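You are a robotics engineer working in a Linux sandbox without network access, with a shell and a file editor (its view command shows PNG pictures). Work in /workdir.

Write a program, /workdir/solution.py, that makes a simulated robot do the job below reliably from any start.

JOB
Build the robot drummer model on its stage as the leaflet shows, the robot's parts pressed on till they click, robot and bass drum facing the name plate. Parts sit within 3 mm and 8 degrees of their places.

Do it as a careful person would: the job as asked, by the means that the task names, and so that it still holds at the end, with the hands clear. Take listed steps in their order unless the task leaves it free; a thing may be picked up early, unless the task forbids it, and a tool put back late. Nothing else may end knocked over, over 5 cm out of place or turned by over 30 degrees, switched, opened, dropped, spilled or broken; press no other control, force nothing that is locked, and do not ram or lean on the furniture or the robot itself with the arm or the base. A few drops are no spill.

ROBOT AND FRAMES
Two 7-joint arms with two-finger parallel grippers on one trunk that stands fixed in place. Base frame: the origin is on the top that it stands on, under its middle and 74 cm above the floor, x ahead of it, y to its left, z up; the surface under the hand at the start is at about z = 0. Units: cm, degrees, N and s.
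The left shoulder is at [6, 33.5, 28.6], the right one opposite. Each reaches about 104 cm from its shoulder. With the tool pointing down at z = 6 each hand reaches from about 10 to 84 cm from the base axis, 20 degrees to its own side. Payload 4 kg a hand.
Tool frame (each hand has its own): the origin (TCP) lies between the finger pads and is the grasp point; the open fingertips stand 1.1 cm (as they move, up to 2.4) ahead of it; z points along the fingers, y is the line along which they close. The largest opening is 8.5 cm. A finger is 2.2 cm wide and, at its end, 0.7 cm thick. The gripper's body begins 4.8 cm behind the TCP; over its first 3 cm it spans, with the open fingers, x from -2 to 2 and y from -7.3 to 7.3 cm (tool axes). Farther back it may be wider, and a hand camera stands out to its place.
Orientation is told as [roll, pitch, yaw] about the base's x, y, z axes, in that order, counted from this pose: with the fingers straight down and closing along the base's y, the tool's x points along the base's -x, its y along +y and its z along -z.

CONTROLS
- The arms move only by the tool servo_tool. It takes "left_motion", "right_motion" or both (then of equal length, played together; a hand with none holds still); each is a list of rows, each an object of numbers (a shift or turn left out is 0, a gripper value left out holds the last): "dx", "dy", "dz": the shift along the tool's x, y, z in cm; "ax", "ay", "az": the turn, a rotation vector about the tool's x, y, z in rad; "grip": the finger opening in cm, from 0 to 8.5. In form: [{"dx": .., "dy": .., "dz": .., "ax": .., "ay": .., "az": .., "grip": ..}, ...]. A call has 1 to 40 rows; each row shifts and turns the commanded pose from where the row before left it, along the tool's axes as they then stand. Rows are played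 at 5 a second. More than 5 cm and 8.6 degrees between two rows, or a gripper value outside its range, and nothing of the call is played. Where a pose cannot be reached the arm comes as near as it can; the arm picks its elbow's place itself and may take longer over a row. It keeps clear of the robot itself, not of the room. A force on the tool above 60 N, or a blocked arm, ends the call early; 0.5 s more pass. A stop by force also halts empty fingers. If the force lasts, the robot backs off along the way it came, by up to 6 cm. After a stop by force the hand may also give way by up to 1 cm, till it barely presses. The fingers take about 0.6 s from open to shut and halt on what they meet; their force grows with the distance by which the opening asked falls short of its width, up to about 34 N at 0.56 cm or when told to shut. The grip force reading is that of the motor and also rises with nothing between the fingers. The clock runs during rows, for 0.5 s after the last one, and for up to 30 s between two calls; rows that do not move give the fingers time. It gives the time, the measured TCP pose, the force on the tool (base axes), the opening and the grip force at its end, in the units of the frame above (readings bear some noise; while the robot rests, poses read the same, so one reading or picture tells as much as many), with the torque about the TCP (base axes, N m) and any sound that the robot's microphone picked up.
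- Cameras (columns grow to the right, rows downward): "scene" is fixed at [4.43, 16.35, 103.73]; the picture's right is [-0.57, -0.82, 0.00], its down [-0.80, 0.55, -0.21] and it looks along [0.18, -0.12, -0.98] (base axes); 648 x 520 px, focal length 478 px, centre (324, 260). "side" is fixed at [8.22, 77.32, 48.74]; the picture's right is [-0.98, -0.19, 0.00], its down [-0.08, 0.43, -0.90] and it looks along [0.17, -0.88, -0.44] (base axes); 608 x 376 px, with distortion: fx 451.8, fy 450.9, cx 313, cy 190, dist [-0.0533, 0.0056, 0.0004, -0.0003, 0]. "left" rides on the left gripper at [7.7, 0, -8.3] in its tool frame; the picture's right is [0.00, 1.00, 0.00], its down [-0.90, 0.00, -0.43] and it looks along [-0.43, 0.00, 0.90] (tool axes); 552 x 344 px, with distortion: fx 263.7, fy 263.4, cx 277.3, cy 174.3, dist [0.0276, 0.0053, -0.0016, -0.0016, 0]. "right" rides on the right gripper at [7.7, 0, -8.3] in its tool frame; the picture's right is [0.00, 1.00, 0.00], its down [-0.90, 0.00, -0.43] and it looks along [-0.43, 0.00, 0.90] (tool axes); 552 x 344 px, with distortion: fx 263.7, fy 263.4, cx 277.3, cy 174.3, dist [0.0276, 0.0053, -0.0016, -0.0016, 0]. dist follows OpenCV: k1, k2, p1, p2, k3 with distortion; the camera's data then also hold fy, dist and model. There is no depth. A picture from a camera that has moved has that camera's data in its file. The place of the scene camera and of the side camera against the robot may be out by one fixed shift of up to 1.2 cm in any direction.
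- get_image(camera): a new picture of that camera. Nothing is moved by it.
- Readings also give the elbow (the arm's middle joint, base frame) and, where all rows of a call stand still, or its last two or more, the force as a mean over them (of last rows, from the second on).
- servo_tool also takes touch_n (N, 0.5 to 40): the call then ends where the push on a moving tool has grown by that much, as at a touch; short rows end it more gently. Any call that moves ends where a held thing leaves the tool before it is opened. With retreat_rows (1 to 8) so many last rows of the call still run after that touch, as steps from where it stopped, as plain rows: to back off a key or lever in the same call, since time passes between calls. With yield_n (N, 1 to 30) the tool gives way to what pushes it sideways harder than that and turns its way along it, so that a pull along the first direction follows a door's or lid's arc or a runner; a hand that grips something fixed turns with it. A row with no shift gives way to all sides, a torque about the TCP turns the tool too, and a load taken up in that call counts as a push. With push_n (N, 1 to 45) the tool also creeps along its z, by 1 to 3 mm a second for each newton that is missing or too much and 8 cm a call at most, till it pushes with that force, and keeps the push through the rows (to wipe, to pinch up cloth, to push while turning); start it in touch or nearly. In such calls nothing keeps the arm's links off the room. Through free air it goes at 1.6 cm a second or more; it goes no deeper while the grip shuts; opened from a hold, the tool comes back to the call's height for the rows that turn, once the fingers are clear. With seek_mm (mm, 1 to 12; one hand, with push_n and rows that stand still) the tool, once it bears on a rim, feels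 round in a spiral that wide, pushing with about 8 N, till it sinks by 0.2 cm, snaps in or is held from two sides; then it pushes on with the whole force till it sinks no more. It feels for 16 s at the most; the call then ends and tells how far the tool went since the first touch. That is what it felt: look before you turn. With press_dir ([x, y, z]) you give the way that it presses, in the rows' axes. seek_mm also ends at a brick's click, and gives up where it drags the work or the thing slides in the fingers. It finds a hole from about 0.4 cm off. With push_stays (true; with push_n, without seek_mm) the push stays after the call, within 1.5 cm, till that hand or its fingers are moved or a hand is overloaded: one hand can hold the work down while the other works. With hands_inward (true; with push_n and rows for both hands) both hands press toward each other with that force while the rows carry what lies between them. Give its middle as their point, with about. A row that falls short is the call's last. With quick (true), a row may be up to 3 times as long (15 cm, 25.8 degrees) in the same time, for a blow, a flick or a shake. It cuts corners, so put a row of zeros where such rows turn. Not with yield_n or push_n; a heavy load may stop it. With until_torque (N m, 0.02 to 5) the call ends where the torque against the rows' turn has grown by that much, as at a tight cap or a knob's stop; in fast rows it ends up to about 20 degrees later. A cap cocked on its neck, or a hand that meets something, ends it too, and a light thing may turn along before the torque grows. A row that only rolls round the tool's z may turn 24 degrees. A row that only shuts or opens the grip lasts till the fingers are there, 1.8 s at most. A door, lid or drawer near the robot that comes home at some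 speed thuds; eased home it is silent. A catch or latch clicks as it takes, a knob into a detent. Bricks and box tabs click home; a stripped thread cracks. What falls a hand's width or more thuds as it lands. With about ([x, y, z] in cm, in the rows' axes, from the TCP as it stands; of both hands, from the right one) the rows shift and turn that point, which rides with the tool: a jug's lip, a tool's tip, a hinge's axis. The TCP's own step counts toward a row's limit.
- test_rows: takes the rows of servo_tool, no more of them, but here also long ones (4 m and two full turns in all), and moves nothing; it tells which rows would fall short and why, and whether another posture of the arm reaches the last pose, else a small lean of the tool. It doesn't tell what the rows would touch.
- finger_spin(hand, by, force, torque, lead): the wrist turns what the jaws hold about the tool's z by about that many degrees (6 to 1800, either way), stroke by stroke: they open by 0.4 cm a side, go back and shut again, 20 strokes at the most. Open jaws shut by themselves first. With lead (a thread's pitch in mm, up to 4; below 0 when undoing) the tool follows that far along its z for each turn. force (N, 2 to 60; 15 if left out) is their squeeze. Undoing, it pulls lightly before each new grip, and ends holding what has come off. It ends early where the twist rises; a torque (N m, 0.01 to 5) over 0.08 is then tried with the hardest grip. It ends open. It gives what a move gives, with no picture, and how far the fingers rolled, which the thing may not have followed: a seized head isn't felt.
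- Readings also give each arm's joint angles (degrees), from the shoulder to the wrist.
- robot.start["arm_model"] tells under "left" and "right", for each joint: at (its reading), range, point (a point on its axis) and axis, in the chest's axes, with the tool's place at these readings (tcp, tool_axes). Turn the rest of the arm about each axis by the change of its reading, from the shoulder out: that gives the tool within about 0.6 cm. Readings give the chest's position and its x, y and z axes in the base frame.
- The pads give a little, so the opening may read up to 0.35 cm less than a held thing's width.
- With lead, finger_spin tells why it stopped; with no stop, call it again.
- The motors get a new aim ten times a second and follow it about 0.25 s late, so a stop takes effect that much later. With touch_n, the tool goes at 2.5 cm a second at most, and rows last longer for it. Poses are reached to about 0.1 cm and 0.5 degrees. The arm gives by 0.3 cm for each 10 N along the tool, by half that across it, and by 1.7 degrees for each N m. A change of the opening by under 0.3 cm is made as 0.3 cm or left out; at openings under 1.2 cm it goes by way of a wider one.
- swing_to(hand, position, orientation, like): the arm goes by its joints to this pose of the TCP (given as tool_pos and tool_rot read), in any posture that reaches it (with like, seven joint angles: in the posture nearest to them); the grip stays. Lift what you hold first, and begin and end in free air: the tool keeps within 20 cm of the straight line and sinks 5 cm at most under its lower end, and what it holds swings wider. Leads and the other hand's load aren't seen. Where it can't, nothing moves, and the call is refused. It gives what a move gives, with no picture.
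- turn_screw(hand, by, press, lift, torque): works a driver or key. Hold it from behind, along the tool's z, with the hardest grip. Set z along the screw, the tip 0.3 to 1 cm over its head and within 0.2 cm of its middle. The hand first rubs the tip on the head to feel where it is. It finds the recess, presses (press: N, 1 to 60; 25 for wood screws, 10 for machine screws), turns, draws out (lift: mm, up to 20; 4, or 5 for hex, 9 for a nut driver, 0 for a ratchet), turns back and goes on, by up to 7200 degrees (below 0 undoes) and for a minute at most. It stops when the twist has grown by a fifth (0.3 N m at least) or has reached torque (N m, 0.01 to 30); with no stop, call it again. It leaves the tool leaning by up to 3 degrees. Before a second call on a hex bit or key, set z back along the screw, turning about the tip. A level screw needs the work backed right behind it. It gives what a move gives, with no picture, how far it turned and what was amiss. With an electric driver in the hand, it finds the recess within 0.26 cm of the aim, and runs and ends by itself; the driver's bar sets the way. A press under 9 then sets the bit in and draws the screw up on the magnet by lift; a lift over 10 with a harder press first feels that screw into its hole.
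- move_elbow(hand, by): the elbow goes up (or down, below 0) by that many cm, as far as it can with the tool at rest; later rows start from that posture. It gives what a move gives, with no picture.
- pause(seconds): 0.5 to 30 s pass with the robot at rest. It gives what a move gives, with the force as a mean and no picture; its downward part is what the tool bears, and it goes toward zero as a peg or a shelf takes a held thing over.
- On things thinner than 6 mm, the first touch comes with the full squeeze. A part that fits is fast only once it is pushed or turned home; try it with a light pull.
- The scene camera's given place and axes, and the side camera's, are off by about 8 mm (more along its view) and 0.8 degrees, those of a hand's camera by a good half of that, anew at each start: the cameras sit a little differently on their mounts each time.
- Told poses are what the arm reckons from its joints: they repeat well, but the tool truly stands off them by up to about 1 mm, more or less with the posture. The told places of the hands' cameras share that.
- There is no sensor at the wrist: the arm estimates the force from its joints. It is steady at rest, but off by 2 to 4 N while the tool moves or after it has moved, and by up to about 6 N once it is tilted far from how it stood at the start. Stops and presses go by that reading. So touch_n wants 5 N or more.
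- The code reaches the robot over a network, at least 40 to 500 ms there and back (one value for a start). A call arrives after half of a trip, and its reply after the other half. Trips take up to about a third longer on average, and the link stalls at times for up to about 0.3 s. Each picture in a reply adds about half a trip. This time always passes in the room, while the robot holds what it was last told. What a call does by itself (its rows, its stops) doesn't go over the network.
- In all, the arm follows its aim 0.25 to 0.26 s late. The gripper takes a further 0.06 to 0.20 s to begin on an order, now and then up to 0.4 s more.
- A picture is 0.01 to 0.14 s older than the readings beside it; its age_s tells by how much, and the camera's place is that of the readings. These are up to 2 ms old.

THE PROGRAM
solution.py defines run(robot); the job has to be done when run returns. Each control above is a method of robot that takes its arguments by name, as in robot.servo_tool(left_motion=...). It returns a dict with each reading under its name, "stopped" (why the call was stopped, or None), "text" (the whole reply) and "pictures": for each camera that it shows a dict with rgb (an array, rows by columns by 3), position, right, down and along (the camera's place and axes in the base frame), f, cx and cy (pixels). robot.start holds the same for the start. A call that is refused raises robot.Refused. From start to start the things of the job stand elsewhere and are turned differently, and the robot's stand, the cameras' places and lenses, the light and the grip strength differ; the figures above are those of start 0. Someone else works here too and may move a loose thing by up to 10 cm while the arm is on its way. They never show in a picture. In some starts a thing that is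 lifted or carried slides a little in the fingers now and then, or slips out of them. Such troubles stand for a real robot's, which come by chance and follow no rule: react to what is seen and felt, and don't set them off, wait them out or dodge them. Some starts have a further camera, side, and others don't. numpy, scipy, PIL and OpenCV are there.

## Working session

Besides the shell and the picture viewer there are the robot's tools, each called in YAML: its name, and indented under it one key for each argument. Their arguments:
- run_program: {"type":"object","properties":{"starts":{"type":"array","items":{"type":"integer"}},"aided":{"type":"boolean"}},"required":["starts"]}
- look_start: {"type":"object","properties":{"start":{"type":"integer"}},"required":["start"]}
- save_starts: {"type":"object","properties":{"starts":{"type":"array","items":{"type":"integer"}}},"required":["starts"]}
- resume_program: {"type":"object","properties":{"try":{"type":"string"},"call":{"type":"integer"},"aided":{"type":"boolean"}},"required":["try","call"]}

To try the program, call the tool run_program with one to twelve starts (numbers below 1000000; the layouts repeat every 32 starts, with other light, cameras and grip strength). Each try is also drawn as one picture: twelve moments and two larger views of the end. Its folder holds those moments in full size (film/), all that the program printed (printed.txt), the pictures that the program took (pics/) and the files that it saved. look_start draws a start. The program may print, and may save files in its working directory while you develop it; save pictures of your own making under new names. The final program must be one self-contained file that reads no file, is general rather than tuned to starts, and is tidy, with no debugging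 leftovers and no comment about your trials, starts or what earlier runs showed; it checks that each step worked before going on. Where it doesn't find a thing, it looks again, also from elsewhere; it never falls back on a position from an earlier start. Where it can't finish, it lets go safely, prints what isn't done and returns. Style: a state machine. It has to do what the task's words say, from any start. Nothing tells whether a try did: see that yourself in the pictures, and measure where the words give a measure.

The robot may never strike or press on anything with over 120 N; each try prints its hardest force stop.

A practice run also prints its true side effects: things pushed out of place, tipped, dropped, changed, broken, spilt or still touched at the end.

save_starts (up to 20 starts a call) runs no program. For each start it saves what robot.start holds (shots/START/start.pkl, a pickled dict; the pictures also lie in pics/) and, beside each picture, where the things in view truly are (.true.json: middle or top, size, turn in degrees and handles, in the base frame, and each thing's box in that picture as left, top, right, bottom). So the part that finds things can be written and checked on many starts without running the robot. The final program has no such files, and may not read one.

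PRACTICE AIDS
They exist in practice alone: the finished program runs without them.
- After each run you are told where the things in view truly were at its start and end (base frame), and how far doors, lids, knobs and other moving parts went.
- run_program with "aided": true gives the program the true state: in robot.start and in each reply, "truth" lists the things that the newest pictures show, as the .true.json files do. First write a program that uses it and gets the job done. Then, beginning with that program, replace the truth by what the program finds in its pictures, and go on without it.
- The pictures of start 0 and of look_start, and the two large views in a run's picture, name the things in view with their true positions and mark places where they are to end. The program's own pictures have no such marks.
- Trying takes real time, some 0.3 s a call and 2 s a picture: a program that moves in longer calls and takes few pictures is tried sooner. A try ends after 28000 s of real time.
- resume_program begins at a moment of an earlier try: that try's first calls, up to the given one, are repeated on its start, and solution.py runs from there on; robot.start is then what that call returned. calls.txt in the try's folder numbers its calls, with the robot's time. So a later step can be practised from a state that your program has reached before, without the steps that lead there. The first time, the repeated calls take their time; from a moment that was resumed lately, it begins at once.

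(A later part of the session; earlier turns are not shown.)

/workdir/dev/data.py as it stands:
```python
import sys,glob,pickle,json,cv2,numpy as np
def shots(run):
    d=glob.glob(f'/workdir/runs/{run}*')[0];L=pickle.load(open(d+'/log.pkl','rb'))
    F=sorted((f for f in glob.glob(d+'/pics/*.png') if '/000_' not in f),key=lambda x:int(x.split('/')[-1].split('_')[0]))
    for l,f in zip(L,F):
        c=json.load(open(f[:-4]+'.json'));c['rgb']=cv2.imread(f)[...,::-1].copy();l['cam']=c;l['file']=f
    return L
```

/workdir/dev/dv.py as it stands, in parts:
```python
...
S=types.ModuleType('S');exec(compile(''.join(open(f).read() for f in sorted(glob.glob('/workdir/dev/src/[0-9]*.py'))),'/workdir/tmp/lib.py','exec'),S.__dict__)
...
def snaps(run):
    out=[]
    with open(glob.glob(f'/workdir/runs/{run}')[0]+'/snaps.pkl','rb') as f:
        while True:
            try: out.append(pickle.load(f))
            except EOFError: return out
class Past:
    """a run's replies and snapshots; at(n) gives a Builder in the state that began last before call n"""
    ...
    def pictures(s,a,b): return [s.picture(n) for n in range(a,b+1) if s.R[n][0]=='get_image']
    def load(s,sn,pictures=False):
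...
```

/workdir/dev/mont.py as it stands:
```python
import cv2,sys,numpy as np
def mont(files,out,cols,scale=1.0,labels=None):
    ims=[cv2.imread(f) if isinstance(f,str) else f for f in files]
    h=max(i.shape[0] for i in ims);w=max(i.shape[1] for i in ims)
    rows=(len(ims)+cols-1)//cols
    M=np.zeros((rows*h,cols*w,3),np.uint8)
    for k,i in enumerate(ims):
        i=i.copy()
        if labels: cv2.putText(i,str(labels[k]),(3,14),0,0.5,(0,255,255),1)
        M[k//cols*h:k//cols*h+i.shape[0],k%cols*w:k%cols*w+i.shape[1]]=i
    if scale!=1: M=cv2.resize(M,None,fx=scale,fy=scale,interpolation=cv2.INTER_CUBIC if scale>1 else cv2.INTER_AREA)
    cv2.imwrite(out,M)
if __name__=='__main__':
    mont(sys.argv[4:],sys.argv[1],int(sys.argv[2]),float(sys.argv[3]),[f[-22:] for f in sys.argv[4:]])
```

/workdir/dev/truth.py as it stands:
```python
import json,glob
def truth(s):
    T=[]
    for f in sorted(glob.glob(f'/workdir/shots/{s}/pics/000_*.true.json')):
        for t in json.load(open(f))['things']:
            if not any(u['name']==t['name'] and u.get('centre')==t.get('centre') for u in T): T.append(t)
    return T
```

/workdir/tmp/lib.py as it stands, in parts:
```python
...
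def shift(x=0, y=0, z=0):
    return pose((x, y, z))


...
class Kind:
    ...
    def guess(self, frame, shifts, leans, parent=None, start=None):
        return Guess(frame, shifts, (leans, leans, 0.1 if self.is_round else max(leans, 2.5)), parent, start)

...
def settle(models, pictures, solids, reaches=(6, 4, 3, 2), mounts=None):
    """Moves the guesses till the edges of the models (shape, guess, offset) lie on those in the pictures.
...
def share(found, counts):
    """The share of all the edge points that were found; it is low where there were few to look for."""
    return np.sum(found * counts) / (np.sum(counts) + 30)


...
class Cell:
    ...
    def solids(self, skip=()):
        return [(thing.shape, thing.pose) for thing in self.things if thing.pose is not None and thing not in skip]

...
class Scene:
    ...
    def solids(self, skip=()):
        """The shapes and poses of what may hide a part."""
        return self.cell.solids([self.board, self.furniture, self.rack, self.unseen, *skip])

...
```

View /workdir/tmp/a.png

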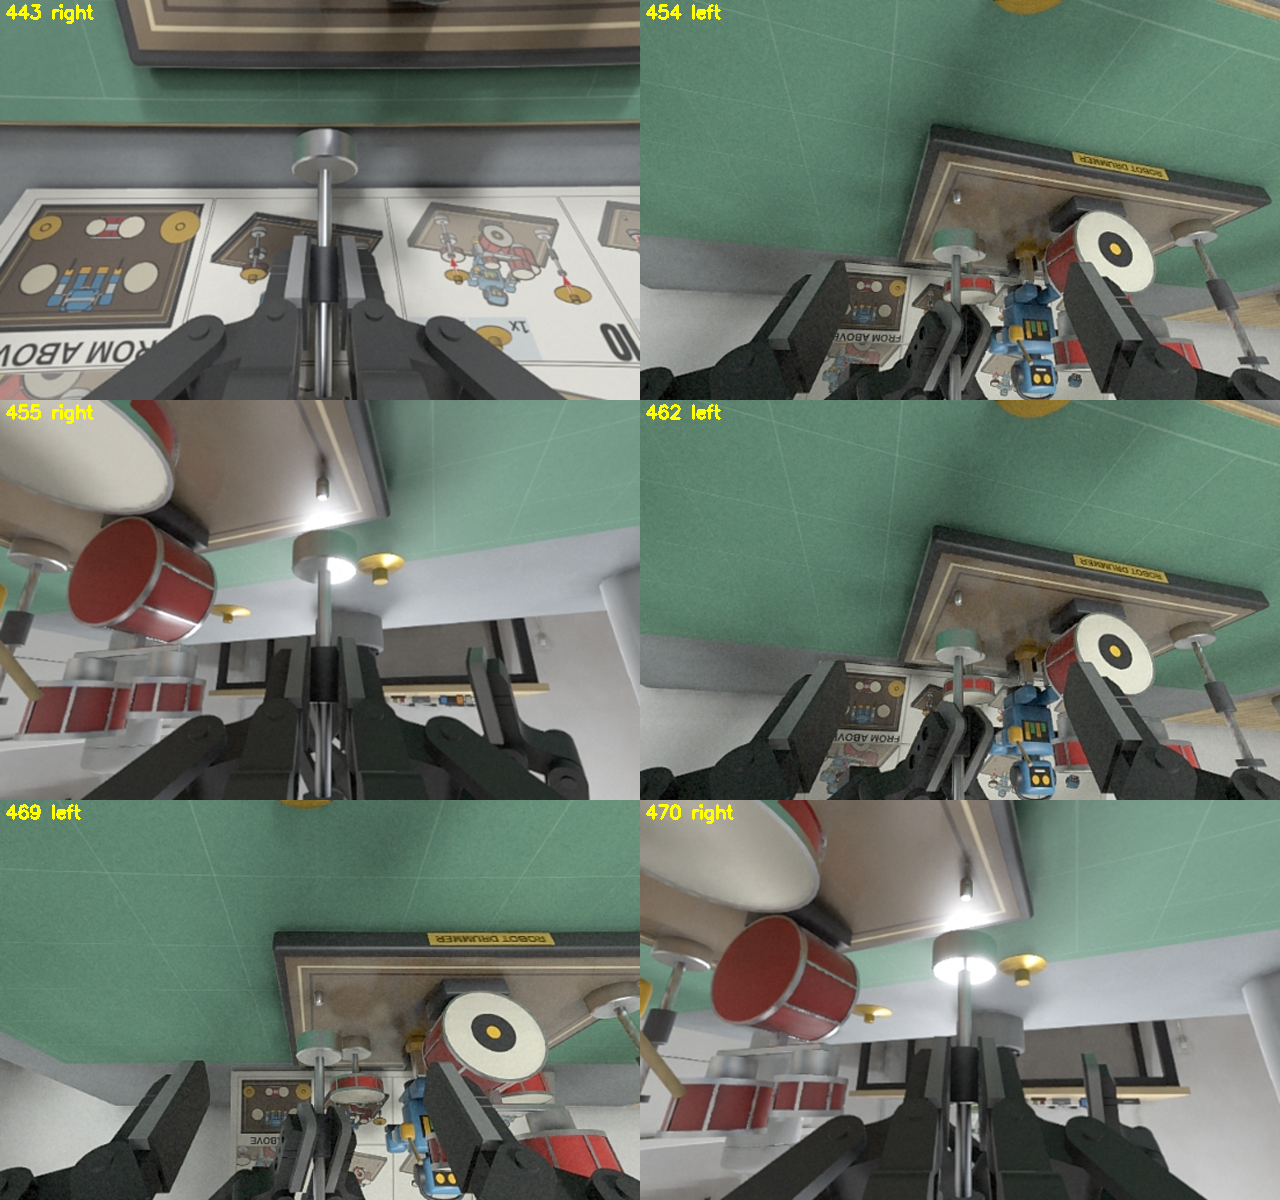

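```bash
cd /workdir && awk '/#346 /,/#468 /' runs/024_start11/log.txt | cut -c1-190 | head -90; cat dev/log.py
```

```text
 798 #346    measure 2 [0.78 0.42] stage [ 0.01  0.01 -0.02] [ 0.09  0.06 -0.01  0.42 -0.55 -0.  ]
 798 #346 FIND bass drum left
 798 #346 PICK bass drum left
 802 #348    refine True 0.41 [-0.04 -0.05 -0.   -0.14  0.67  0.04]
 809 #351    grip left at [37.66 17.54  0.94] g [0.   0.   6.07] [ 0.  0. -1.] w 4.00/4.00 tilt 2
 811 #352 CARRY bass drum left
 811 #353    load True 0.40 [-0.33  0.09 -0.25  0.35 -3.25 -0.28]
 836 #360    watch [ 14.61 -25.27  11.6 ] own [ 0.14 -7.26 18.23]
 836 #360 LINE_UP bass drum left
 836 #362    load True 0.45 [ 0.01 -0.02  0.03 -0.03 -0.02 -0.27]
 836 #362    measure 2 [0.64 0.42] stage [-0.2  -0.01 -0.04] [ 0.2   0.    3.4   0.01 -0.32  0.12]
 840 #366    load True 0.50 [-0.01  0.01 -0.09  0.1  -0.54 -0.13]
 840 #366    measure 2 [0.65 0.39] stage [ 0.14 -0.04  0.02] [-0.2  -0.05  1.36 -0.69  0.48 -0.51]
 843 #369    load True 0.43 [ 0.   -0.02 -0.01  0.39 -0.02 -0.24]
 843 #369    measure 2 [0.64 0.38] stage [-0.01 -0.   -0.01] [-0.04  0.03  1.26  0.02  0.52 -0.04]
 843 #369 SEAT bass drum left
 847 #371    stop left row 4 (l [27.04 -2.52  9.68] [-0.1 -0.6  1.3] h 1.20
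 849 #372    push (12,) {} [ 0.04 -0.05 -0.03]  [-1.4  1.6 11.9] h 1.17
 850 #373 LINE_UP bass drum left
 850 #375    load True 0.52 [ 0.03 -0.    0.06  0.36 -0.21 -0.13]
 850 #375    measure 2 [0.65 0.4 ] stage [ 0.03  0.04 -0.03] [ 0.1  -0.02  2.57  0.06 -0.42 -0.05]
 855 #379    load True 0.50 [ 0.04 -0.04 -0.08  0.4  -0.32 -0.36]
 855 #379    measure 2 [0.64 0.39] stage [ 0.   -0.04  0.04] [-0.01  0.02  1.32  0.04  0.55  0.48]
 855 #379 SEAT bass drum left
 859 #381    stop left row 4 (l [27.13 -2.46  9.63] [0.3 1.2 1.2] h 1.14
 861 #382    push (12,) {} [ 0.   -0.03 -0.03]  [-1.   3.4 11.7] h 1.11
 862 #383 LINE_UP bass drum left
 862 #385    load True 0.52 [-0.01  0.01 -0.01  0.34 -0.19 -0.18]
 862 #385    measure 2 [0.65 0.41] stage [-0.01  0.04 -0.05] [ 0.05 -0.03  2.59 -0.07 -0.53 -0.09]
 866 #389    load True 0.49 [-0.02 -0.04 -0.05  0.43 -0.48 -0.38]
 866 #389    measure 2 [0.64 0.37] stage [-0.03 -0.    0.05] [ 0.01  0.06  1.33  0.09  0.55 -0.11]
 866 #389 SEAT bass drum left
 871 #391    stop left row 4 (l [27.16 -2.62  9.65] [-0.6  1.7  1.6] h 1.14
 872 #392    push (12,) {} [ 0.03 -0.04 -0.03]  [-1.   3.4 13.5] h 1.11
 874 #393 LINE_UP bass drum left
 874 #395    load True 0.52 [ 0.48  0.03  0.16 -0.08  3.63 -0.19]
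 874 #395    measure 2 [0.65 0.52] stage [ 0.06 -0.03  0.01] [ 0.64  0.03  2.48  0.19 -4.14  0.15]
 878 #399    load True 0.48 [ 0.04 -0.02 -0.   -0.06  0.07  0.02]
 878 #399    measure 2 [0.65 0.48] stage [0.01 0.   0.02] [-0.    0.    1.2  -0.37 -0.45  0.13]
 878 #399 SEAT bass drum left
 883 #401    stop left row 6 (l [27.24 -2.24  9.62] [-0.3  0.9  0.9] h 0.97
 885 #402    push (12,) {} [ 0.01 -0.03 -0.01]  [-0.9  2.4 11.5] h 0.96
 887 #403 LINE_UP bass drum left
 887 #405    load True 0.51 [-0.05  0.03  0.05  0.05 -0.25  0.05]
 887 #405    measure 2 [0.64 0.51] stage [ 0.02  0.   -0.01] [-0.17  0.12  2.42  0.2   0.28 -0.23]
 891 #409    load True 0.49 [ 0.04 -0.05 -0.09  0.12  0.07  0.08]
 891 #409    measure 2 [0.64 0.49] stage [-0.   -0.    0.02] [0.06 0.04 1.29 0.43 0.01 0.13]
 891 #409 SEAT bass drum left
 895 #411    stop left row 5 (l [26.9  -2.46  9.63] [-1.8  0.4  2.3] h 0.99
 897 #412    push (12,) {} [ 0.03 -0.05 -0.02]  [-2.7  2.1 11. ] h 0.97
 899 #413   !! it does not go onto its peg
 899 #413 RECOVER bass drum left
 900 #416    measure 2 [0.65] stage [-0.05  0.02 -0.03]
 900 #416 CARRY bass drum left
 900 #417    load True 0.38 [-0.04  0.04 -0.03  0.08 -0.25  0.1 ]
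 905 #419    watch [ 14.49 -25.26  11.65] own [ 0.12 -7.71 17.92]
 905 #419 LINE_UP bass drum left
 905 #421    load True 0.52 [ 0.04 -0.03  0.04 -0.07  0.04 -0.15]
 905 #421    measure 2 [0.66 0.52] stage [ 0.03 -0.01  0.01] [-0.07 -0.03  3.51 -0.32 -0.   -0.28]
 910 #425    load True 0.49 [-0.01  0.01 -0.04  0.02 -0.03  0.03]
 910 #425    measure 2 [0.65 0.5 ] stage [ 0.01 -0.01  0.  ] [-0.06  0.08  1.25  0.63 -0.05  0.07]
 910 #425 SEAT bass drum left
 915 #427    stop left row 6 (l [27.31 -2.49  9.6 ] [0.7 0.9 1.9] h 0.96
 916 #428    push (12,) {} [ 0.03 -0.05 -0.02]  [-0.5  3.  12. ] h 0.94
 918 #429 LINE_UP bass drum left
 918 #431    load True 0.51 [-0.04  0.04  0.04 -0.32 -0.24 -0.17]
 918 #431    measure 2 [0.64 0.51] stage [ 0.01 -0.   -0.01] [ 0.06  0.14  2.41 -0.28 -0.03  0.17]
 922 #435    load True 0.49 [ 0.02  0.01 -0.06  0.07  0.04 -0.02]
 922 #435    measure 2 [0.64 0.49] stage [-0.01  0.01  0.02] [ 0.04 -0.05  1.31 -0.16 -0.12  0.15]
 922 #435 SEAT bass drum left
 927 #437    stop left row 6 (l [27.05 -2.26  9.62] [0.7 0.1 1.9] h 0.97
 929 #438    push (12,) {} [ 0.03 -0.04 -0.02]  [-0.3  2.  12.3] h 0.95
 930 #439 LINE_UP bass drum left
 930 #441    load True 0.51 [-0.07  0.02  0.01 -0.15 -0.27 -0.05]
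 930 #441    measure 2 [0.64 0.5 ] stage [ 0.01  0.01 -0.01] [-0.24 -0.07  2.4   0.13  0.27 -0.28]
 935 #445    load True 0.48 [ 0.07 -0.04 -0.04  0.12  0.08  0.08]
 935 #445    measure 2 [0.65 0.49] stage [-0.01 -0.01  0.01] [ 0.13  0.09  1.27  0.37 -0.5   0.04]
 937 #448    load True 0.44 [-0.05  0.03 -0.03 -0.18 -0.05 -0.12]
 937 #448    measure 2 [0.64 0.48] stage [ 0.01 -0.    0.01] [-0.01 -0.06  1.21 -0.09  0.17 -0.22]
 937 #448 SEAT bass drum left
 942 #450    stop left row 6 (l [27.02 -2.66  9.62] [-1.6 -0.2  1.6] h 0.98
 944 #451    push (12,) {} [ 0.01 -0.02 -0.02]  [-1.7  1.  11.3] h 0.96
 945 #452 LINE_UP bass drum left
 945 #454    load True 0.51 [ 0.    0.01  0.02 -0.19 -0.19 -0.16]
 945 #454    measure 2 [0.64 0.51] stage [ 0.01 -0.   -0.03] [ 0.13 -0.09  2.4  -0.23  0.29 -0.01]
 950 #458    load True 0.42 [ 0.01  0.   -0.02  0.06  0.01  0.1 ]
 950 #458    measure 2 [0.64 0.48] stage [-0.02 -0.    0.02] [ 0.06  0.03  1.3   0.4  -0.09 -0.21]
 950 #458 SEAT bass drum left
 954 #460    stop left row 6 (l [27.23 -2.39  9.48] [ 1.  -0.6  0.3] h 0.83
 956 #461    push (12,) {} [-0.02 -0.03 -0.75]  [-3.8 -1.  11.7] h 0.08


# ---- dev only: logging and snapshots
def _snapshot(b,state):
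    sc=b.scene;idx=lambda p:None if p is None else sc.parts.index(p)
    plain=lambda o:{k:v for k,v in vars(o).items() if v is None or isinstance(v,(int,float,bool,str,np.ndarray,np.generic))}
    return dict(n=vars(b.cell.robot).get('n',0),state=state,part=idx(b.part),hand=b.hand and b.hand.name,builder={k:v for k,v in plain(b).items() if k not in('part','hand')},
        things=[plain(t) for t in b.cell.things],pictures=[[vars(q).get('n') for q in p.pictures] for p in sc.parts],
        hands=[{**plain(h),'load':idx(h.load)} for h in b.cell.hands],clock=b.cell.reading['clock'])


def _logged(folder='.'):
    f=open(folder+'/log.txt','w');g=open(folder+'/snaps.pkl','wb');np.set_printoptions(precision=2,suppress=True,linewidth=200);st={}
    def log(*a): print('%4.0f #%d'%(st['b'].cell.reading['clock'],vars(st['b'].cell.robot).get('n',0)),*a,file=f,flush=True)
    def wrap(cls,name,before=None,after=None):
        if not hasattr(cls,name): return
        old=getattr(cls,name)
        def new(self,*a,**k):
            if cls is Builder: st['b']=self
            c=before(self,*a,**k) if before else None
            try: r=old(self,*a,**k)
            except Setback as e:
                if cls is Builder and name.upper() in State.__members__: log('  !!',e)
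                raise
            if after: after(self,r,c,*a,**k)
            return r
        setattr(cls,name,new)
    def mo(T): v=to_motion(T);return np.r_[v[:3],np.degrees(v[3:])]
    def enter(b,n):
        pickle.dump(_snapshot(b,n.upper()),g);g.flush()
        if n!='choose': log(n.upper(),b.part.name if b.part else '',b.hand.name if b.hand else '')
    for s in State:
        wrap(Builder,s.name.lower(),lambda b,n=s.name.lower(): enter(b,n))
    wrap(Hand,'picture',None,lambda h,r,c: setattr(r,'n',vars(h.cell.robot).get('n',0)))
    wrap(Builder,'close_on',None,lambda b,r,c,hand,grasp,width,lean=EYE: log('   grip',hand.name+('' if np.allclose(lean,EYE) else '-LEAN'),'at',b.part.pose[:3,3],'g',grasp[:3,3],grasp[:3,2],'w %.2f/%.2f'%(hand.width,width),'tilt %.0f'%angle(hand.tool[:3,2],-Z)))
    wrap(Scene,'locate_load',lambda s,h,*p:h.hold,lambda s,r,c,h,*p: log('   load',r,'%.2f'%st['share'],mo(pose(c[:3,3]*0,c[:3,:3])@inverse(c)@h.hold@pose(rotation=c[:3,:3].T))))
    wrap(Scene,'refine',lambda s,p,q:p.pose,lambda s,r,c,p,q: log('   refine',r,'%.2f'%st['share'],mo(inverse(c)@p.pose)))
    wrap(Scene,'measure',lambda s,P,Q:(s.stage.pose,st.update(sh=[])),lambda s,r,c,P,Q: log('   measure',len(Q),np.array(st['sh']),'stage',mo(inverse(c[0])@s.stage.pose)[[0,1,5]],*[mo(inverse(p.seat)@p.pose) for p in P]))
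    wrap(Scene,'confirm',None,lambda s,r,c,p,*a: log('   confirm',p.name,r,'%.2f'%st['share'],p.certain,mo(p.pose) if p.pose is not None else None) if st['b'].part else None)
    wrap(Scene,'find_parts',None,lambda s,r,c,P,Q: log('   found',[(p.name,p.pose is not None) for p in P if p.pose is None or not p.certain]))
    wrap(Hand,'push',lambda h,*F,**k:h.tool,lambda h,r,c,*F,**k: log('   push',F,k,h.tool[:3,3]-c[:3,3],h.cell.sounds,h.read('contact_force'),'h %.2f'%h.load.misfit[1] if h.load else ''))
    wrap(Hand,'servo',None,lambda h,r,c,*a,**k: r and log('   stop',h.name,r.replace('stopped in ','').replace(': the force on the tool changed by as much as was asked','')[:90 if 'as was asked' not in r else 8],h.tool[:3,3],h.read('contact_force'),'h %.2f'%h.load.misfit[1] if h.load else ''))
    wrap(Cell,'try_to_go',None,lambda s,r,c,h,e,*a: r or log('   no way',h.name,e[:3,3],e[:3,2]))
    wrap(Scene,'watch',None,lambda s,r,c,h: log('   watch',(h.other.tool@h.other.camera)[:3,3]-h.load.seat[:3,3],'own',(h.tool@h.camera)[:3,3]-h.load.seat[:3,3]))
    old=share
    def sh(*a): v=old(*a);st['share']=v;st.setdefault('sh',[]).append(v);return v
    globals()['share']=sh
    return log


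def run(robot):
    log=_logged();b=Builder(Recorder(robot))
    b.run()
    log('END',b.setbacks,time.process_time())
    print('clock %.0f setbacks %d'%(b.cell.reading['clock'],b.setbacks))
```

```bash
cd /workdir && cat > tmp/neg.py <<'E'
from dv import *
import collections
pos=collections.defaultdict(list);neg=collections.defaultdict(list)
for run in ['024_start11','024_start25','024_start13','024_start24','024_start21','024_start9']:
    P=Past(run)
    for i,sn in enumerate(P.snaps):
        if sn['state']!='LINE_UP': continue
        b=P.load(sn);sc=b.scene;part=b.part
        if P.snaps[i-1]['state']!='CARRY': continue
        pics=P.pictures(sn['n']+1,sn['n']+2)
        if len(pics)<2: continue
        # the part on its seat while it is in truth held 3.5 above; and in the fingers, shifted
        hand=b.hand;keep=part.pose
        for name,T in (('true',keep),('side',S.shift(1.6,1.6)@keep),('side',S.shift(-1.6,1.6)@keep),('side',S.shift(2.5,-2.5,-2)@keep),('side',S.shift(-2.5,-2.5,-2)@keep)):
            g=part.kind.guess(T,.12,2)
            v=S.share(*S.settle([(part.shape,g,S.EYE)],pics,sc.solids([part]),(7,4,3,2)))
            (pos if name=='true' else neg)[part.name.split("'s ")[-1]].append(v)
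for k in pos: print('%-13s'%k,'present',np.percentile(pos[k],[0,25,50]),'displaced',np.percentile(neg[k],[50,90,100]))
E
dev/py tmp/neg.py
```

```text
legs          present [0.55 0.63 0.64] displaced [0.11 0.13 0.13]
torso         present [0.55 0.57 0.58] displaced [0.11 0.13 0.14]
right arm     present [0.56 0.61 0.64] displaced [0.07 0.13 0.14]
left arm      present [0.59 0.62 0.64] displaced [0.08 0.12 0.14]
head          present [0.58 0.65 0.66] displaced [0.12 0.16 0.19]
snare drum    present [0.26 0.28 0.34] displaced [0.08 0.1  0.11]
floor tom     present [0.3  0.32 0.33] displaced [0.08 0.1  0.16]
bass drum     present [0.45 0.5  0.51] displaced [0.1  0.16 0.2 ]
large tom     present [0.31 0.37 0.39] displaced [0.1  0.13 0.19]
small tom     present [0.31 0.32 0.34] displaced [0.08 0.12 0.13]
stand         present [0.22 0.25 0.29] displaced [0.08 0.1  0.12]
large cymbal  present [0.6  0.7  0.76] displaced [0.07 0.11 0.24]
small cymbal  present [0.66 0.68 0.69] displaced [0.08 0.15 0.17]
```

```bash
cd /workdir && awk '/#388 /,/#470 /' runs/024_start13/log.txt | cut -c1-190 | head -50; awk '/#613 /,/#660 /' runs/024_start11/log.txt | cut -c1-190 | head -20; awk '/#232 /,/#250 /' runs/024_start24/log.txt | cut -c1-190 | head;  awk '/#158 /,/#200 /' runs/024_start21/log.txt | cut -c1-190 | head -30
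```

```text
 886 #388    measure 2 [0.69 0.4 ] stage [-0.    0.03 -0.  ] [-0.02 -0.03  0.02 -0.01  0.07 -0.  ]
 886 #388 FIND small cymbal's stand left
 901 #393    confirm small cymbal's stand False 0.19 False [ 50.23 -18.58   1.     1.74  41.5    0.94]
 901 #393    confirm small cymbal's stand False 0.16 False [ 50.23 -18.58   1.     1.74  41.5    0.94]
 901 #393    confirm small cymbal's stand False 0.09 False None
 901 #393    confirm small cymbal's stand False 0.11 False None
 901 #393    confirm small cymbal's stand False 0.11 False None
 901 #393    found [("small cymbal's stand", False)]
 920 #401    confirm small cymbal's stand False 0.11 False None
 920 #401    confirm small cymbal's stand False 0.12 False None
 920 #401    confirm small cymbal's stand False 0.10 False None
 920 #401    confirm small cymbal's stand False 0.09 False None
 920 #401    confirm small cymbal's stand False 0.11 False None
 920 #401    found [("small cymbal's stand", False)]
 920 #401 SURVEY small cymbal's stand left
1031 #446    measure 18 [0.74] stage [-0.05  0.01 -0.06]
1031 #446    confirm small cymbal True 0.81 True [19.48 -8.63  0.86  0.09  0.4  11.55]
1031 #446    confirm large cymbal True 0.62 True [  6.09  20.43  -0.05  -0.45   0.49 -57.39]
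1031 #446    confirm small cymbal's stand False 0.14 False None
1031 #446    confirm small cymbal's stand False 0.10 False None
1031 #446    confirm small cymbal's stand False 0.10 False None
1031 #446    confirm small cymbal's stand True 0.23 False [  50.27  -18.66    0.9   -51.63   20.11 -129.77]
1031 #446    found [("small cymbal's stand", True)]
1031 #446 FIND small cymbal's stand left
1051 #451    confirm small cymbal's stand True 0.27 True [  50.24  -18.56    0.85  -52.14   20.63 -129.65]
1051 #451 PICK small cymbal's stand left
1072 #456    refine True 0.26 [ 0.09 -0.02  0.06  0.12 -0.11  0.  ]
1079 #459    grip right at [ 50.22 -18.61   0.96] g [ 1.07 -1.27  7.16] [-0.45  0.54 -0.71] w 1.20/1.20 tilt 5
1080 #460 CARRY small cymbal's stand right
1080 #461    load True 0.21 [-0.02 -0.03  0.12  0.   -0.45  0.28]
1104 #464    watch [-16.42   4.46  11.47] own [12.85 -1.9  11.39]
1104 #464 LINE_UP small cymbal's stand right
1104 #466    load True 0.26 [ 0.09  0.05 -0.03 -0.08  1.91 -0.23]
1104 #466    measure 2 [0.62 0.3 ] stage [ 0.02 -0.09 -0.17] [ 0.17 -0.16  3.58 -1.87 -1.61  0.  ]
1109 #470    load True 0.30 [ 0.03 -0.    0.06 -0.04 -1.46  0.1 ]
1235 #613    measure 2 [0.48 0.39] stage [-0.04 -0.13  0.03] [-0.04 -0.08 -0.01  0.16 -0.1  -0.  ]
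1235 #613 FIND small cymbal's stand left
1267 #620    confirm small cymbal's stand True 0.27 False [ 45.07 -16.63   0.87  24.34  39.61  59.98]
1273 #622    confirm small cymbal's stand True 0.27 True [ 45.07 -16.63   0.87  24.19  39.55  60.04]
1273 #622 PICK small cymbal's stand left
1297 #630    refine False 0.21 [ 0. -0. -0. -0.  0.  0.]
1297 #630   !! it is not where it was
1297 #630 RECOVER small cymbal's stand right
1297 #632    measure 2 [0.78] stage [ 0.08 -0.   -0.  ]
1297 #632 FIND small cymbal's stand right
1313 #637    confirm small cymbal's stand True 0.25 False [ 45.08 -16.63   0.9   24.34  39.64  59.98]
1322 #640    confirm small cymbal's stand True 0.27 True [ 45.07 -16.64   0.9   24.23  39.59  60.02]
1322 #640 PICK small cymbal's stand right
1332 #643    refine True 0.27 [ 0.11  0.    0.1  -0.16  0.01  0.  ]
1339 #646    grip right at [ 45.18 -16.54   0.94] g [-0.61  1.67  6.52] [ 0.3  -0.81 -0.5 ] w 1.22/1.20 tilt 17
1341 #647 CARRY small cymbal's stand right
1341 #648    load True 0.20 [-0.11  0.04  0.08 -0.18  0.11  0.56]
1370 #653    watch [-15.39   8.87  18.68] own [ 8.89 -9.35  7.34]
1370 #653 LINE_UP small cymbal's stand right
1370 #655    load True 0.27 [ 0.06 -0.14  0.03  0.47 -0.25 -0.  ]
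 524 #232    measure 2 [0.74 0.63 0.59] stage [-0.   -0.01  0.01] [ 0.02  0.    0.09  0.2  -0.18  0.1 ] [-0.01 -0.   -0.04  0.09 -0.16  0.04]
 524 #232 FIND snare drum right
 524 #232 PICK snare drum right
 537 #235    refine False 0.05 [ 0.  0.  0.  0. -0. -0.]
 537 #235   !! it is not where it was
 537 #235 RECOVER snare drum right
 537 #237    measure 2 [0.47] stage [ 0.11 -0.09  0.37]
 537 #237 FIND snare drum right
 553 #243    confirm snare drum False 0.06 False [ 8.01 14.74  0.11  0.    1.71  4.17]
 553 #243    confirm snare drum False 0.06 False [ 8.01 14.74  0.11  0.    1.71  4.17]
 346 #158    measure 2 [0.72 0.64 0.57] stage [-0.    0.03 -0.01] [0.   0.   0.02 0.05 0.18 0.14] [-0.02 -0.03 -0.    0.24  0.03  0.03]
 346 #158 FIND left arm left
 371 #165    confirm left arm True 0.47 False [ 16.97 -36.83   0.83 -88.82 -55.78 -92.06]
 389 #172    confirm left arm True 0.49 True [ 17.01 -36.87   0.78 -88.84 -56.03 -92.14]
 389 #172 PICK left arm left
 400 #175    refine True 0.56 [ 0.01 -0.04 -0.02 -0.04  0.21 -0.03]
 406 #178    grip left-LEAN at [ 16.97 -36.88   0.92] g [ 2.31 -1.79  0.63] [-0.98 -0.17  0.  ] w 1.31/1.25 tilt 13
 408 #179 CARRY left arm left
 408 #180    load True 0.61 [-0.14  0.03  0.03  0.29  0.34 -0.23]
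 408 #180 PASS_ON left arm left
 408 #180 SET_DOWN left arm left
 419 #183    stop left row 16 ( [26.88 17.49  3.9 ] [-0.3  0.5  2.3] h -7.77
 422 #185 FIND left arm left
 447 #193    confirm left arm True 0.50 True [ 25.24  15.83   1.6  119.47 -10.87 118.89]
 447 #193 PICK left arm left
 453 #195    refine True 0.67 [ 0.02  0.01 -0.03 -0.01  0.51 -0.1 ]
 459 #198    grip left at [25.21 15.82  1.63] g [2.2  1.1  0.78] [-0.94 -0.34  0.  ] w 1.61/1.55 tilt 17
 460 #199 CARRY left arm left
 460 #200    load True 0.58 [-0.25 -0.    0.37  0.11 -0.88  0.03]
```

```bash
cd /workdir && cat dev/src/35_search.py; sed -n 1,95p dev/src/10_base.py
```

```text
# --------------------------------------------------------------------------------------------- search


class Sight:
    """A picture set against the known solids: how far it sees, and how much each pixel speaks for each colour."""

    def __init__(self, picture, solids):
        self.picture, camera, size = picture, picture.camera, tuple(picture.size)
        self.eye = camera[:3, 3]
        self.lens = np.c_[np.diag([picture.focal] * 2 + [0])[:, :2], (*picture.middle + 0.5, 1)] @ inverse(camera)[:3]
        coarse = cv2.resize(picture.classes, None, fx=0.25, fy=0.25, interpolation=cv2.INTER_AREA)
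        rows, columns = np.mgrid[:coarse.shape[0], :coarse.shape[1]] * 4 + 1.5
        rays = np.c_[(np.c_[columns.ravel(), rows.ravel()] - picture.middle) / picture.focal, np.ones(rows.size)] @ camera[:3, :3].T
        depth, known = np.full(len(rays), 500.0), np.zeros((len(rays), 8))
        for shape, frame in (*picture.screens, *solids):
            towards = carry(frame, shape.centre[None])[0] - self.eye
            near = np.flatnonzero(length(np.cross(rays, towards)) < (shape.radius + 0.2) * length(rays))
            hits = shape.hits(carry(inverse(frame), self.eye[None]), rays[near] @ frame[:3, :3])
            nearest = hits.min(0) < depth[near]
            depth[near[nearest]], known[near[nearest]] = hits.min(0)[nearest], SHOWS_AS[shape.colours[hits.argmin(0)[nearest]]]
        ground = ndimage.gaussian_filter(np.float32(coarse), (10, 10, 0))
        ground[..., [BLUE, RED, YELLOW]] = 0
        ground = 0.84 * ground / (ground.sum(-1, keepdims=True) + 1) + 0.02
        ground = np.maximum(ground, ndimage.maximum_filter(known.reshape(ground.shape), (3, 3, 1)))
        classes = np.float32(picture.classes)
        usual = np.einsum('ijk,ijk->ij', classes, cv2.resize(np.float32(ground), size))
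        self.evidence = np.int8(30 * np.log(classes @ np.float32(SHOWS_AS.T) / usual[..., None])).reshape(-1, len(SHOWS_AS))
        self.depth = np.float16(cv2.resize(ndimage.minimum_filter(depth.reshape(rows.shape), 2), size, interpolation=0)).ravel()

    def spots(self, frames, points):
        """Where each point at each pose falls in the picture, as a complex number; its pixel; and whether it is in sight."""
        width, height = self.picture.size.tolist()
        lenses = np.float32(self.lens @ frames)
        u, v, depth = np.moveaxis(lenses[..., :3] @ np.swapaxes(np.float32(points), -1, -2) + lenses[..., 3:], -2, 0)
        u, v = u / np.maximum(depth, 1), v / np.maximum(depth, 1)
        seen = (depth > 3) & (u > 0) & (u < width) & (v > 0) & (v < height)
        pixels = (np.int32(v) * width + np.int32(u)) * seen
        return (u, v), pixels, seen & (depth < self.depth[pixels] + np.float32(0.6))

    def lookup(self, frames, points):
        return self.spots(frames, points)[1:]


def likeness(shape, frames, sights, count=260):
    """The evidence of colours and edges for the shape at each pose, judged from so many points."""
    points, colours = shape.skin[0][:count], shape.colours[shape.skin[2][:count]]
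    strokes, lengths = shape.sketches
    strokes = strokes[:, :12 + count // 7]
    total = np.zeros(len(frames))
    for sight in sights:
        towards = np.einsum('ij,ijk->ik', sight.eye - frames[:, :3, 3], frames[:, :3, :3]) - shape.centre
        lines, nearness = (towards @ SIGHT_LINES.T).argmax(1), 20 / np.maximum(length(towards), 12)
        pixels, seen = sight.lookup(frames, points)
        total += nearness ** 2 * 260 / 30 * (shape.exposure[lines, :count] * seen * sight.evidence[pixels, colours]).mean(1)
        (u, v), pixels, seen = sight.spots(frames, strokes[lines].reshape(len(frames), -1, 3))
        slant = (u[:, 1::2] - u[:, ::2] - 1j * (v[:, 1::2] - v[:, ::2])) ** 2
        agreement = (sight.picture.edges[pixels[:, ::2]] * slant).real / (np.abs(slant) + 1e-6)
        total += nearness * lengths[lines] * ((agreement - 0.05) * seen[:, ::2]).mean(1)
    return total


def facing(sights, point):
    """The nearest few of the sights that show a point."""
    return sorted((sight for sight in sights if sight.lookup(EYE, point[None])[1][0]), key=lambda sight: length(sight.eye - point))[:7]


def climb(score, frames, pivot, shifts, turns, random, rounds=5, tries=16):
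    """Improves each pose by ever smaller random moves about a pivot in its frame. Returns them, the best first."""
    for shrink in 0.72 ** np.arange(rounds):
        moves = random.normal(size=(len(frames), tries, 6)) * shrink * np.r_[np.ones(3) * shifts, np.ones(3) * np.radians(turns)]
        moves *= random.random(moves.shape) < 0.6
        moves[:, 0] = 0
        trials = frames[:, None] @ pose(pivot) @ from_motion(moves) @ pose(-np.array(pivot))
        scores = score(trials.reshape(-1, 4, 4)).reshape(len(frames), tries)
        frames, scores = trials[np.arange(len(frames)), scores.argmax(1)], scores.max(1)
    return frames[np.argsort(-scores)], -np.sort(-scores)


def find_sheet(sights, colours, x, y, plane, starts, random):
    """Slides a rectangle of these colours, given in a plane of its frame, to where the pictures show it.

    Returns its pose and how well the colours inside and just outside it agree, from -1 to 1.
    """
    grid = random.uniform((x[0] - 3, y[0] - 3, 0), (x[1] + 3, y[1] + 3, 0), (700, 3))
    signs = np.where((grid[:, 0] > x[0]) & (grid[:, 0] < x[1]) & (grid[:, 1] > y[0]) & (grid[:, 1] < y[1]), 1, -1)
    points = carry(plane, grid)
    shares = [sight.picture.classes[..., colours].sum(-1, dtype=np.int16).ravel() for sight in sights]

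    def score(frames):
        total = views = 0
        for sight, share in zip(sights, shares):
            pixels, seen = sight.lookup(frames, points)
            total = total + (share[pixels] / np.float32(128) - 1) * seen
            views = views + seen
        return total / (views + 0.3) @ signs / len(signs)

    starts = starts[np.argsort(-score(starts))[:5]]
    frames, scores = climb(score, starts, (0, 0, 0), (2.5, 2.5, 0), (0, 0, 6), random, rounds=9)
    return frames[0], scores[0]


def blobs(sights, keys, solids):
    """For each key, a tuple of colours: the places that show those colours from all sides, the surest first."""
    grid = np.moveaxis(np.mgrid[-5:64:0.6, -54:54:0.6, 0.5:10:0.6], 0, -1)
    points = grid.reshape(-1, 3)
    total, views = np.zeros((len(keys), len(points)), np.float32), np.zeros(len(points), np.float32)
    for sight in sights:
        pixels, seen = sight.lookup(EYE, points)
        views += seen
        for row, key in zip(total, keys):
            row += sight.evidence[:, key].max(1)[pixels] * seen
    found = {}
    for row, key in zip(total / 30 / (views + 1), keys):
        hot = np.flatnonzero((row > 0.7) & (views > 1))
        for shape, frame in solids:
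            hot = hot[shape.distance(carry(inverse(frame), points[hot])) > 0.35]
        solid = np.zeros_like(row)
        solid[hot] = row[hot]
        hot = hot[np.argsort(-(ndimage.uniform_filter(solid.reshape(grid.shape[:3]), 3).ravel() + solid)[hot])]
        found[key] = apart(points[hot], 16)
    return found


def apart(points, count):
    """The first few of the points that are not over one another."""
    kept = []
    while len(points) and len(kept) < count:
        kept.append(points[0])
        points = points[length(points[:, :2] - points[0, :2]) > 3]
    return kept


"""Builds the robot drummer model on its stage.

The hand cameras find the parts by fitting solid models of them to the pictures. A state machine takes
the parts in the leaflet's order: it picks each up, passes it to the other hand if it lies awkwardly,
lines it up over its peg, seats it and checks the result. Units are cm, N and s; poses are 4 x 4 matrices.
"""
import contextlib
import enum
import functools
import itertools

import cv2
import numpy as np
from scipy import ndimage
from scipy.spatial import ConvexHull
from scipy.spatial.transform import Rotation

# ---------------------------------------------------------------------------------------------- poses

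EYE = np.eye(4)
X, Y, Z = np.eye(3)
inverse = np.linalg.inv


class Setback(Exception):
    """A step did not come off as planned."""


def length(vectors):
    return np.linalg.norm(vectors, axis=-1)


def unit(vectors):
    return np.asarray(vectors, float) / np.maximum(length(vectors), 1e-9)[..., None]


def pose(position=(0, 0, 0), rotation=np.eye(3)):
    """A pose, or a stack of poses, from positions and rotation matrices."""
    result = np.zeros(np.broadcast_shapes(np.shape(position)[:-1], np.shape(rotation)[:-2]) + (4, 4))
    result[..., :3, :3], result[..., :3, 3], result[..., 3, 3] = rotation, position, 1
    return result


def shift(x=0, y=0, z=0):
    return pose((x, y, z))


def spin(vectors):
    """Rotation matrices for rotation vectors in radians."""
    return Rotation.from_rotvec(np.reshape(vectors, (-1, 3))).as_matrix().reshape(np.shape(vectors) + (3,))


def turn(axis, degrees):
    return pose(rotation=spin(np.multiply.outer(np.radians(degrees), axis)))


def from_motion(motion):
    """The pose for a shift and a rotation vector, six numbers in all."""
    return pose(motion[..., :3], spin(motion[..., 3:]))


def to_motion(frame):
    return np.concatenate([frame[..., :3, 3], Rotation.from_matrix(frame[..., :3, :3]).as_rotvec()], -1)


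def axes(z, x_hint):
    """The rotation with this z axis whose x axis is nearest to the hint."""
    z = unit(z)
    y = unit(np.cross(z, x_hint))
    return np.stack(np.broadcast_arrays(np.cross(y, z), y, z), -1)


def carry(frames, points):
    """The points (n x 3) as moved by a pose or by each pose of a stack."""
    return points @ np.swapaxes(frames[..., :3, :3], -1, -2) + frames[..., None, :3, 3]


def angle(a, b):
    """Degrees between unit vectors."""
    return np.degrees(np.arccos(np.clip(np.sum(a * b, -1), -1, 1)))


def all_round(count):
    """Evenly spread directions."""
    z = (2 * np.arange(count) + 1) / count - 1
    azimuth = np.arange(count) * np.pi * (3 - 5 ** 0.5)
    return np.c_[np.sqrt(1 - z * z) * np.cos(azimuth), np.sqrt(1 - z * z) * np.sin(azimuth), z]


# --------------------------------------------------------------------------------------------- solids

GREEN, BROWN, BLUE, RED, YELLOW, CREAM, GREY, DARK, STEEL, SHINE, PANEL = range(11)
PIXEL = 1 / 264  # about the angle that a hand camera's pixel spans
SIGHT_LINES = all_round(200)
CUBE_TURNS = pose(rotation=Rotation.create_group('O').as_matrix())
```

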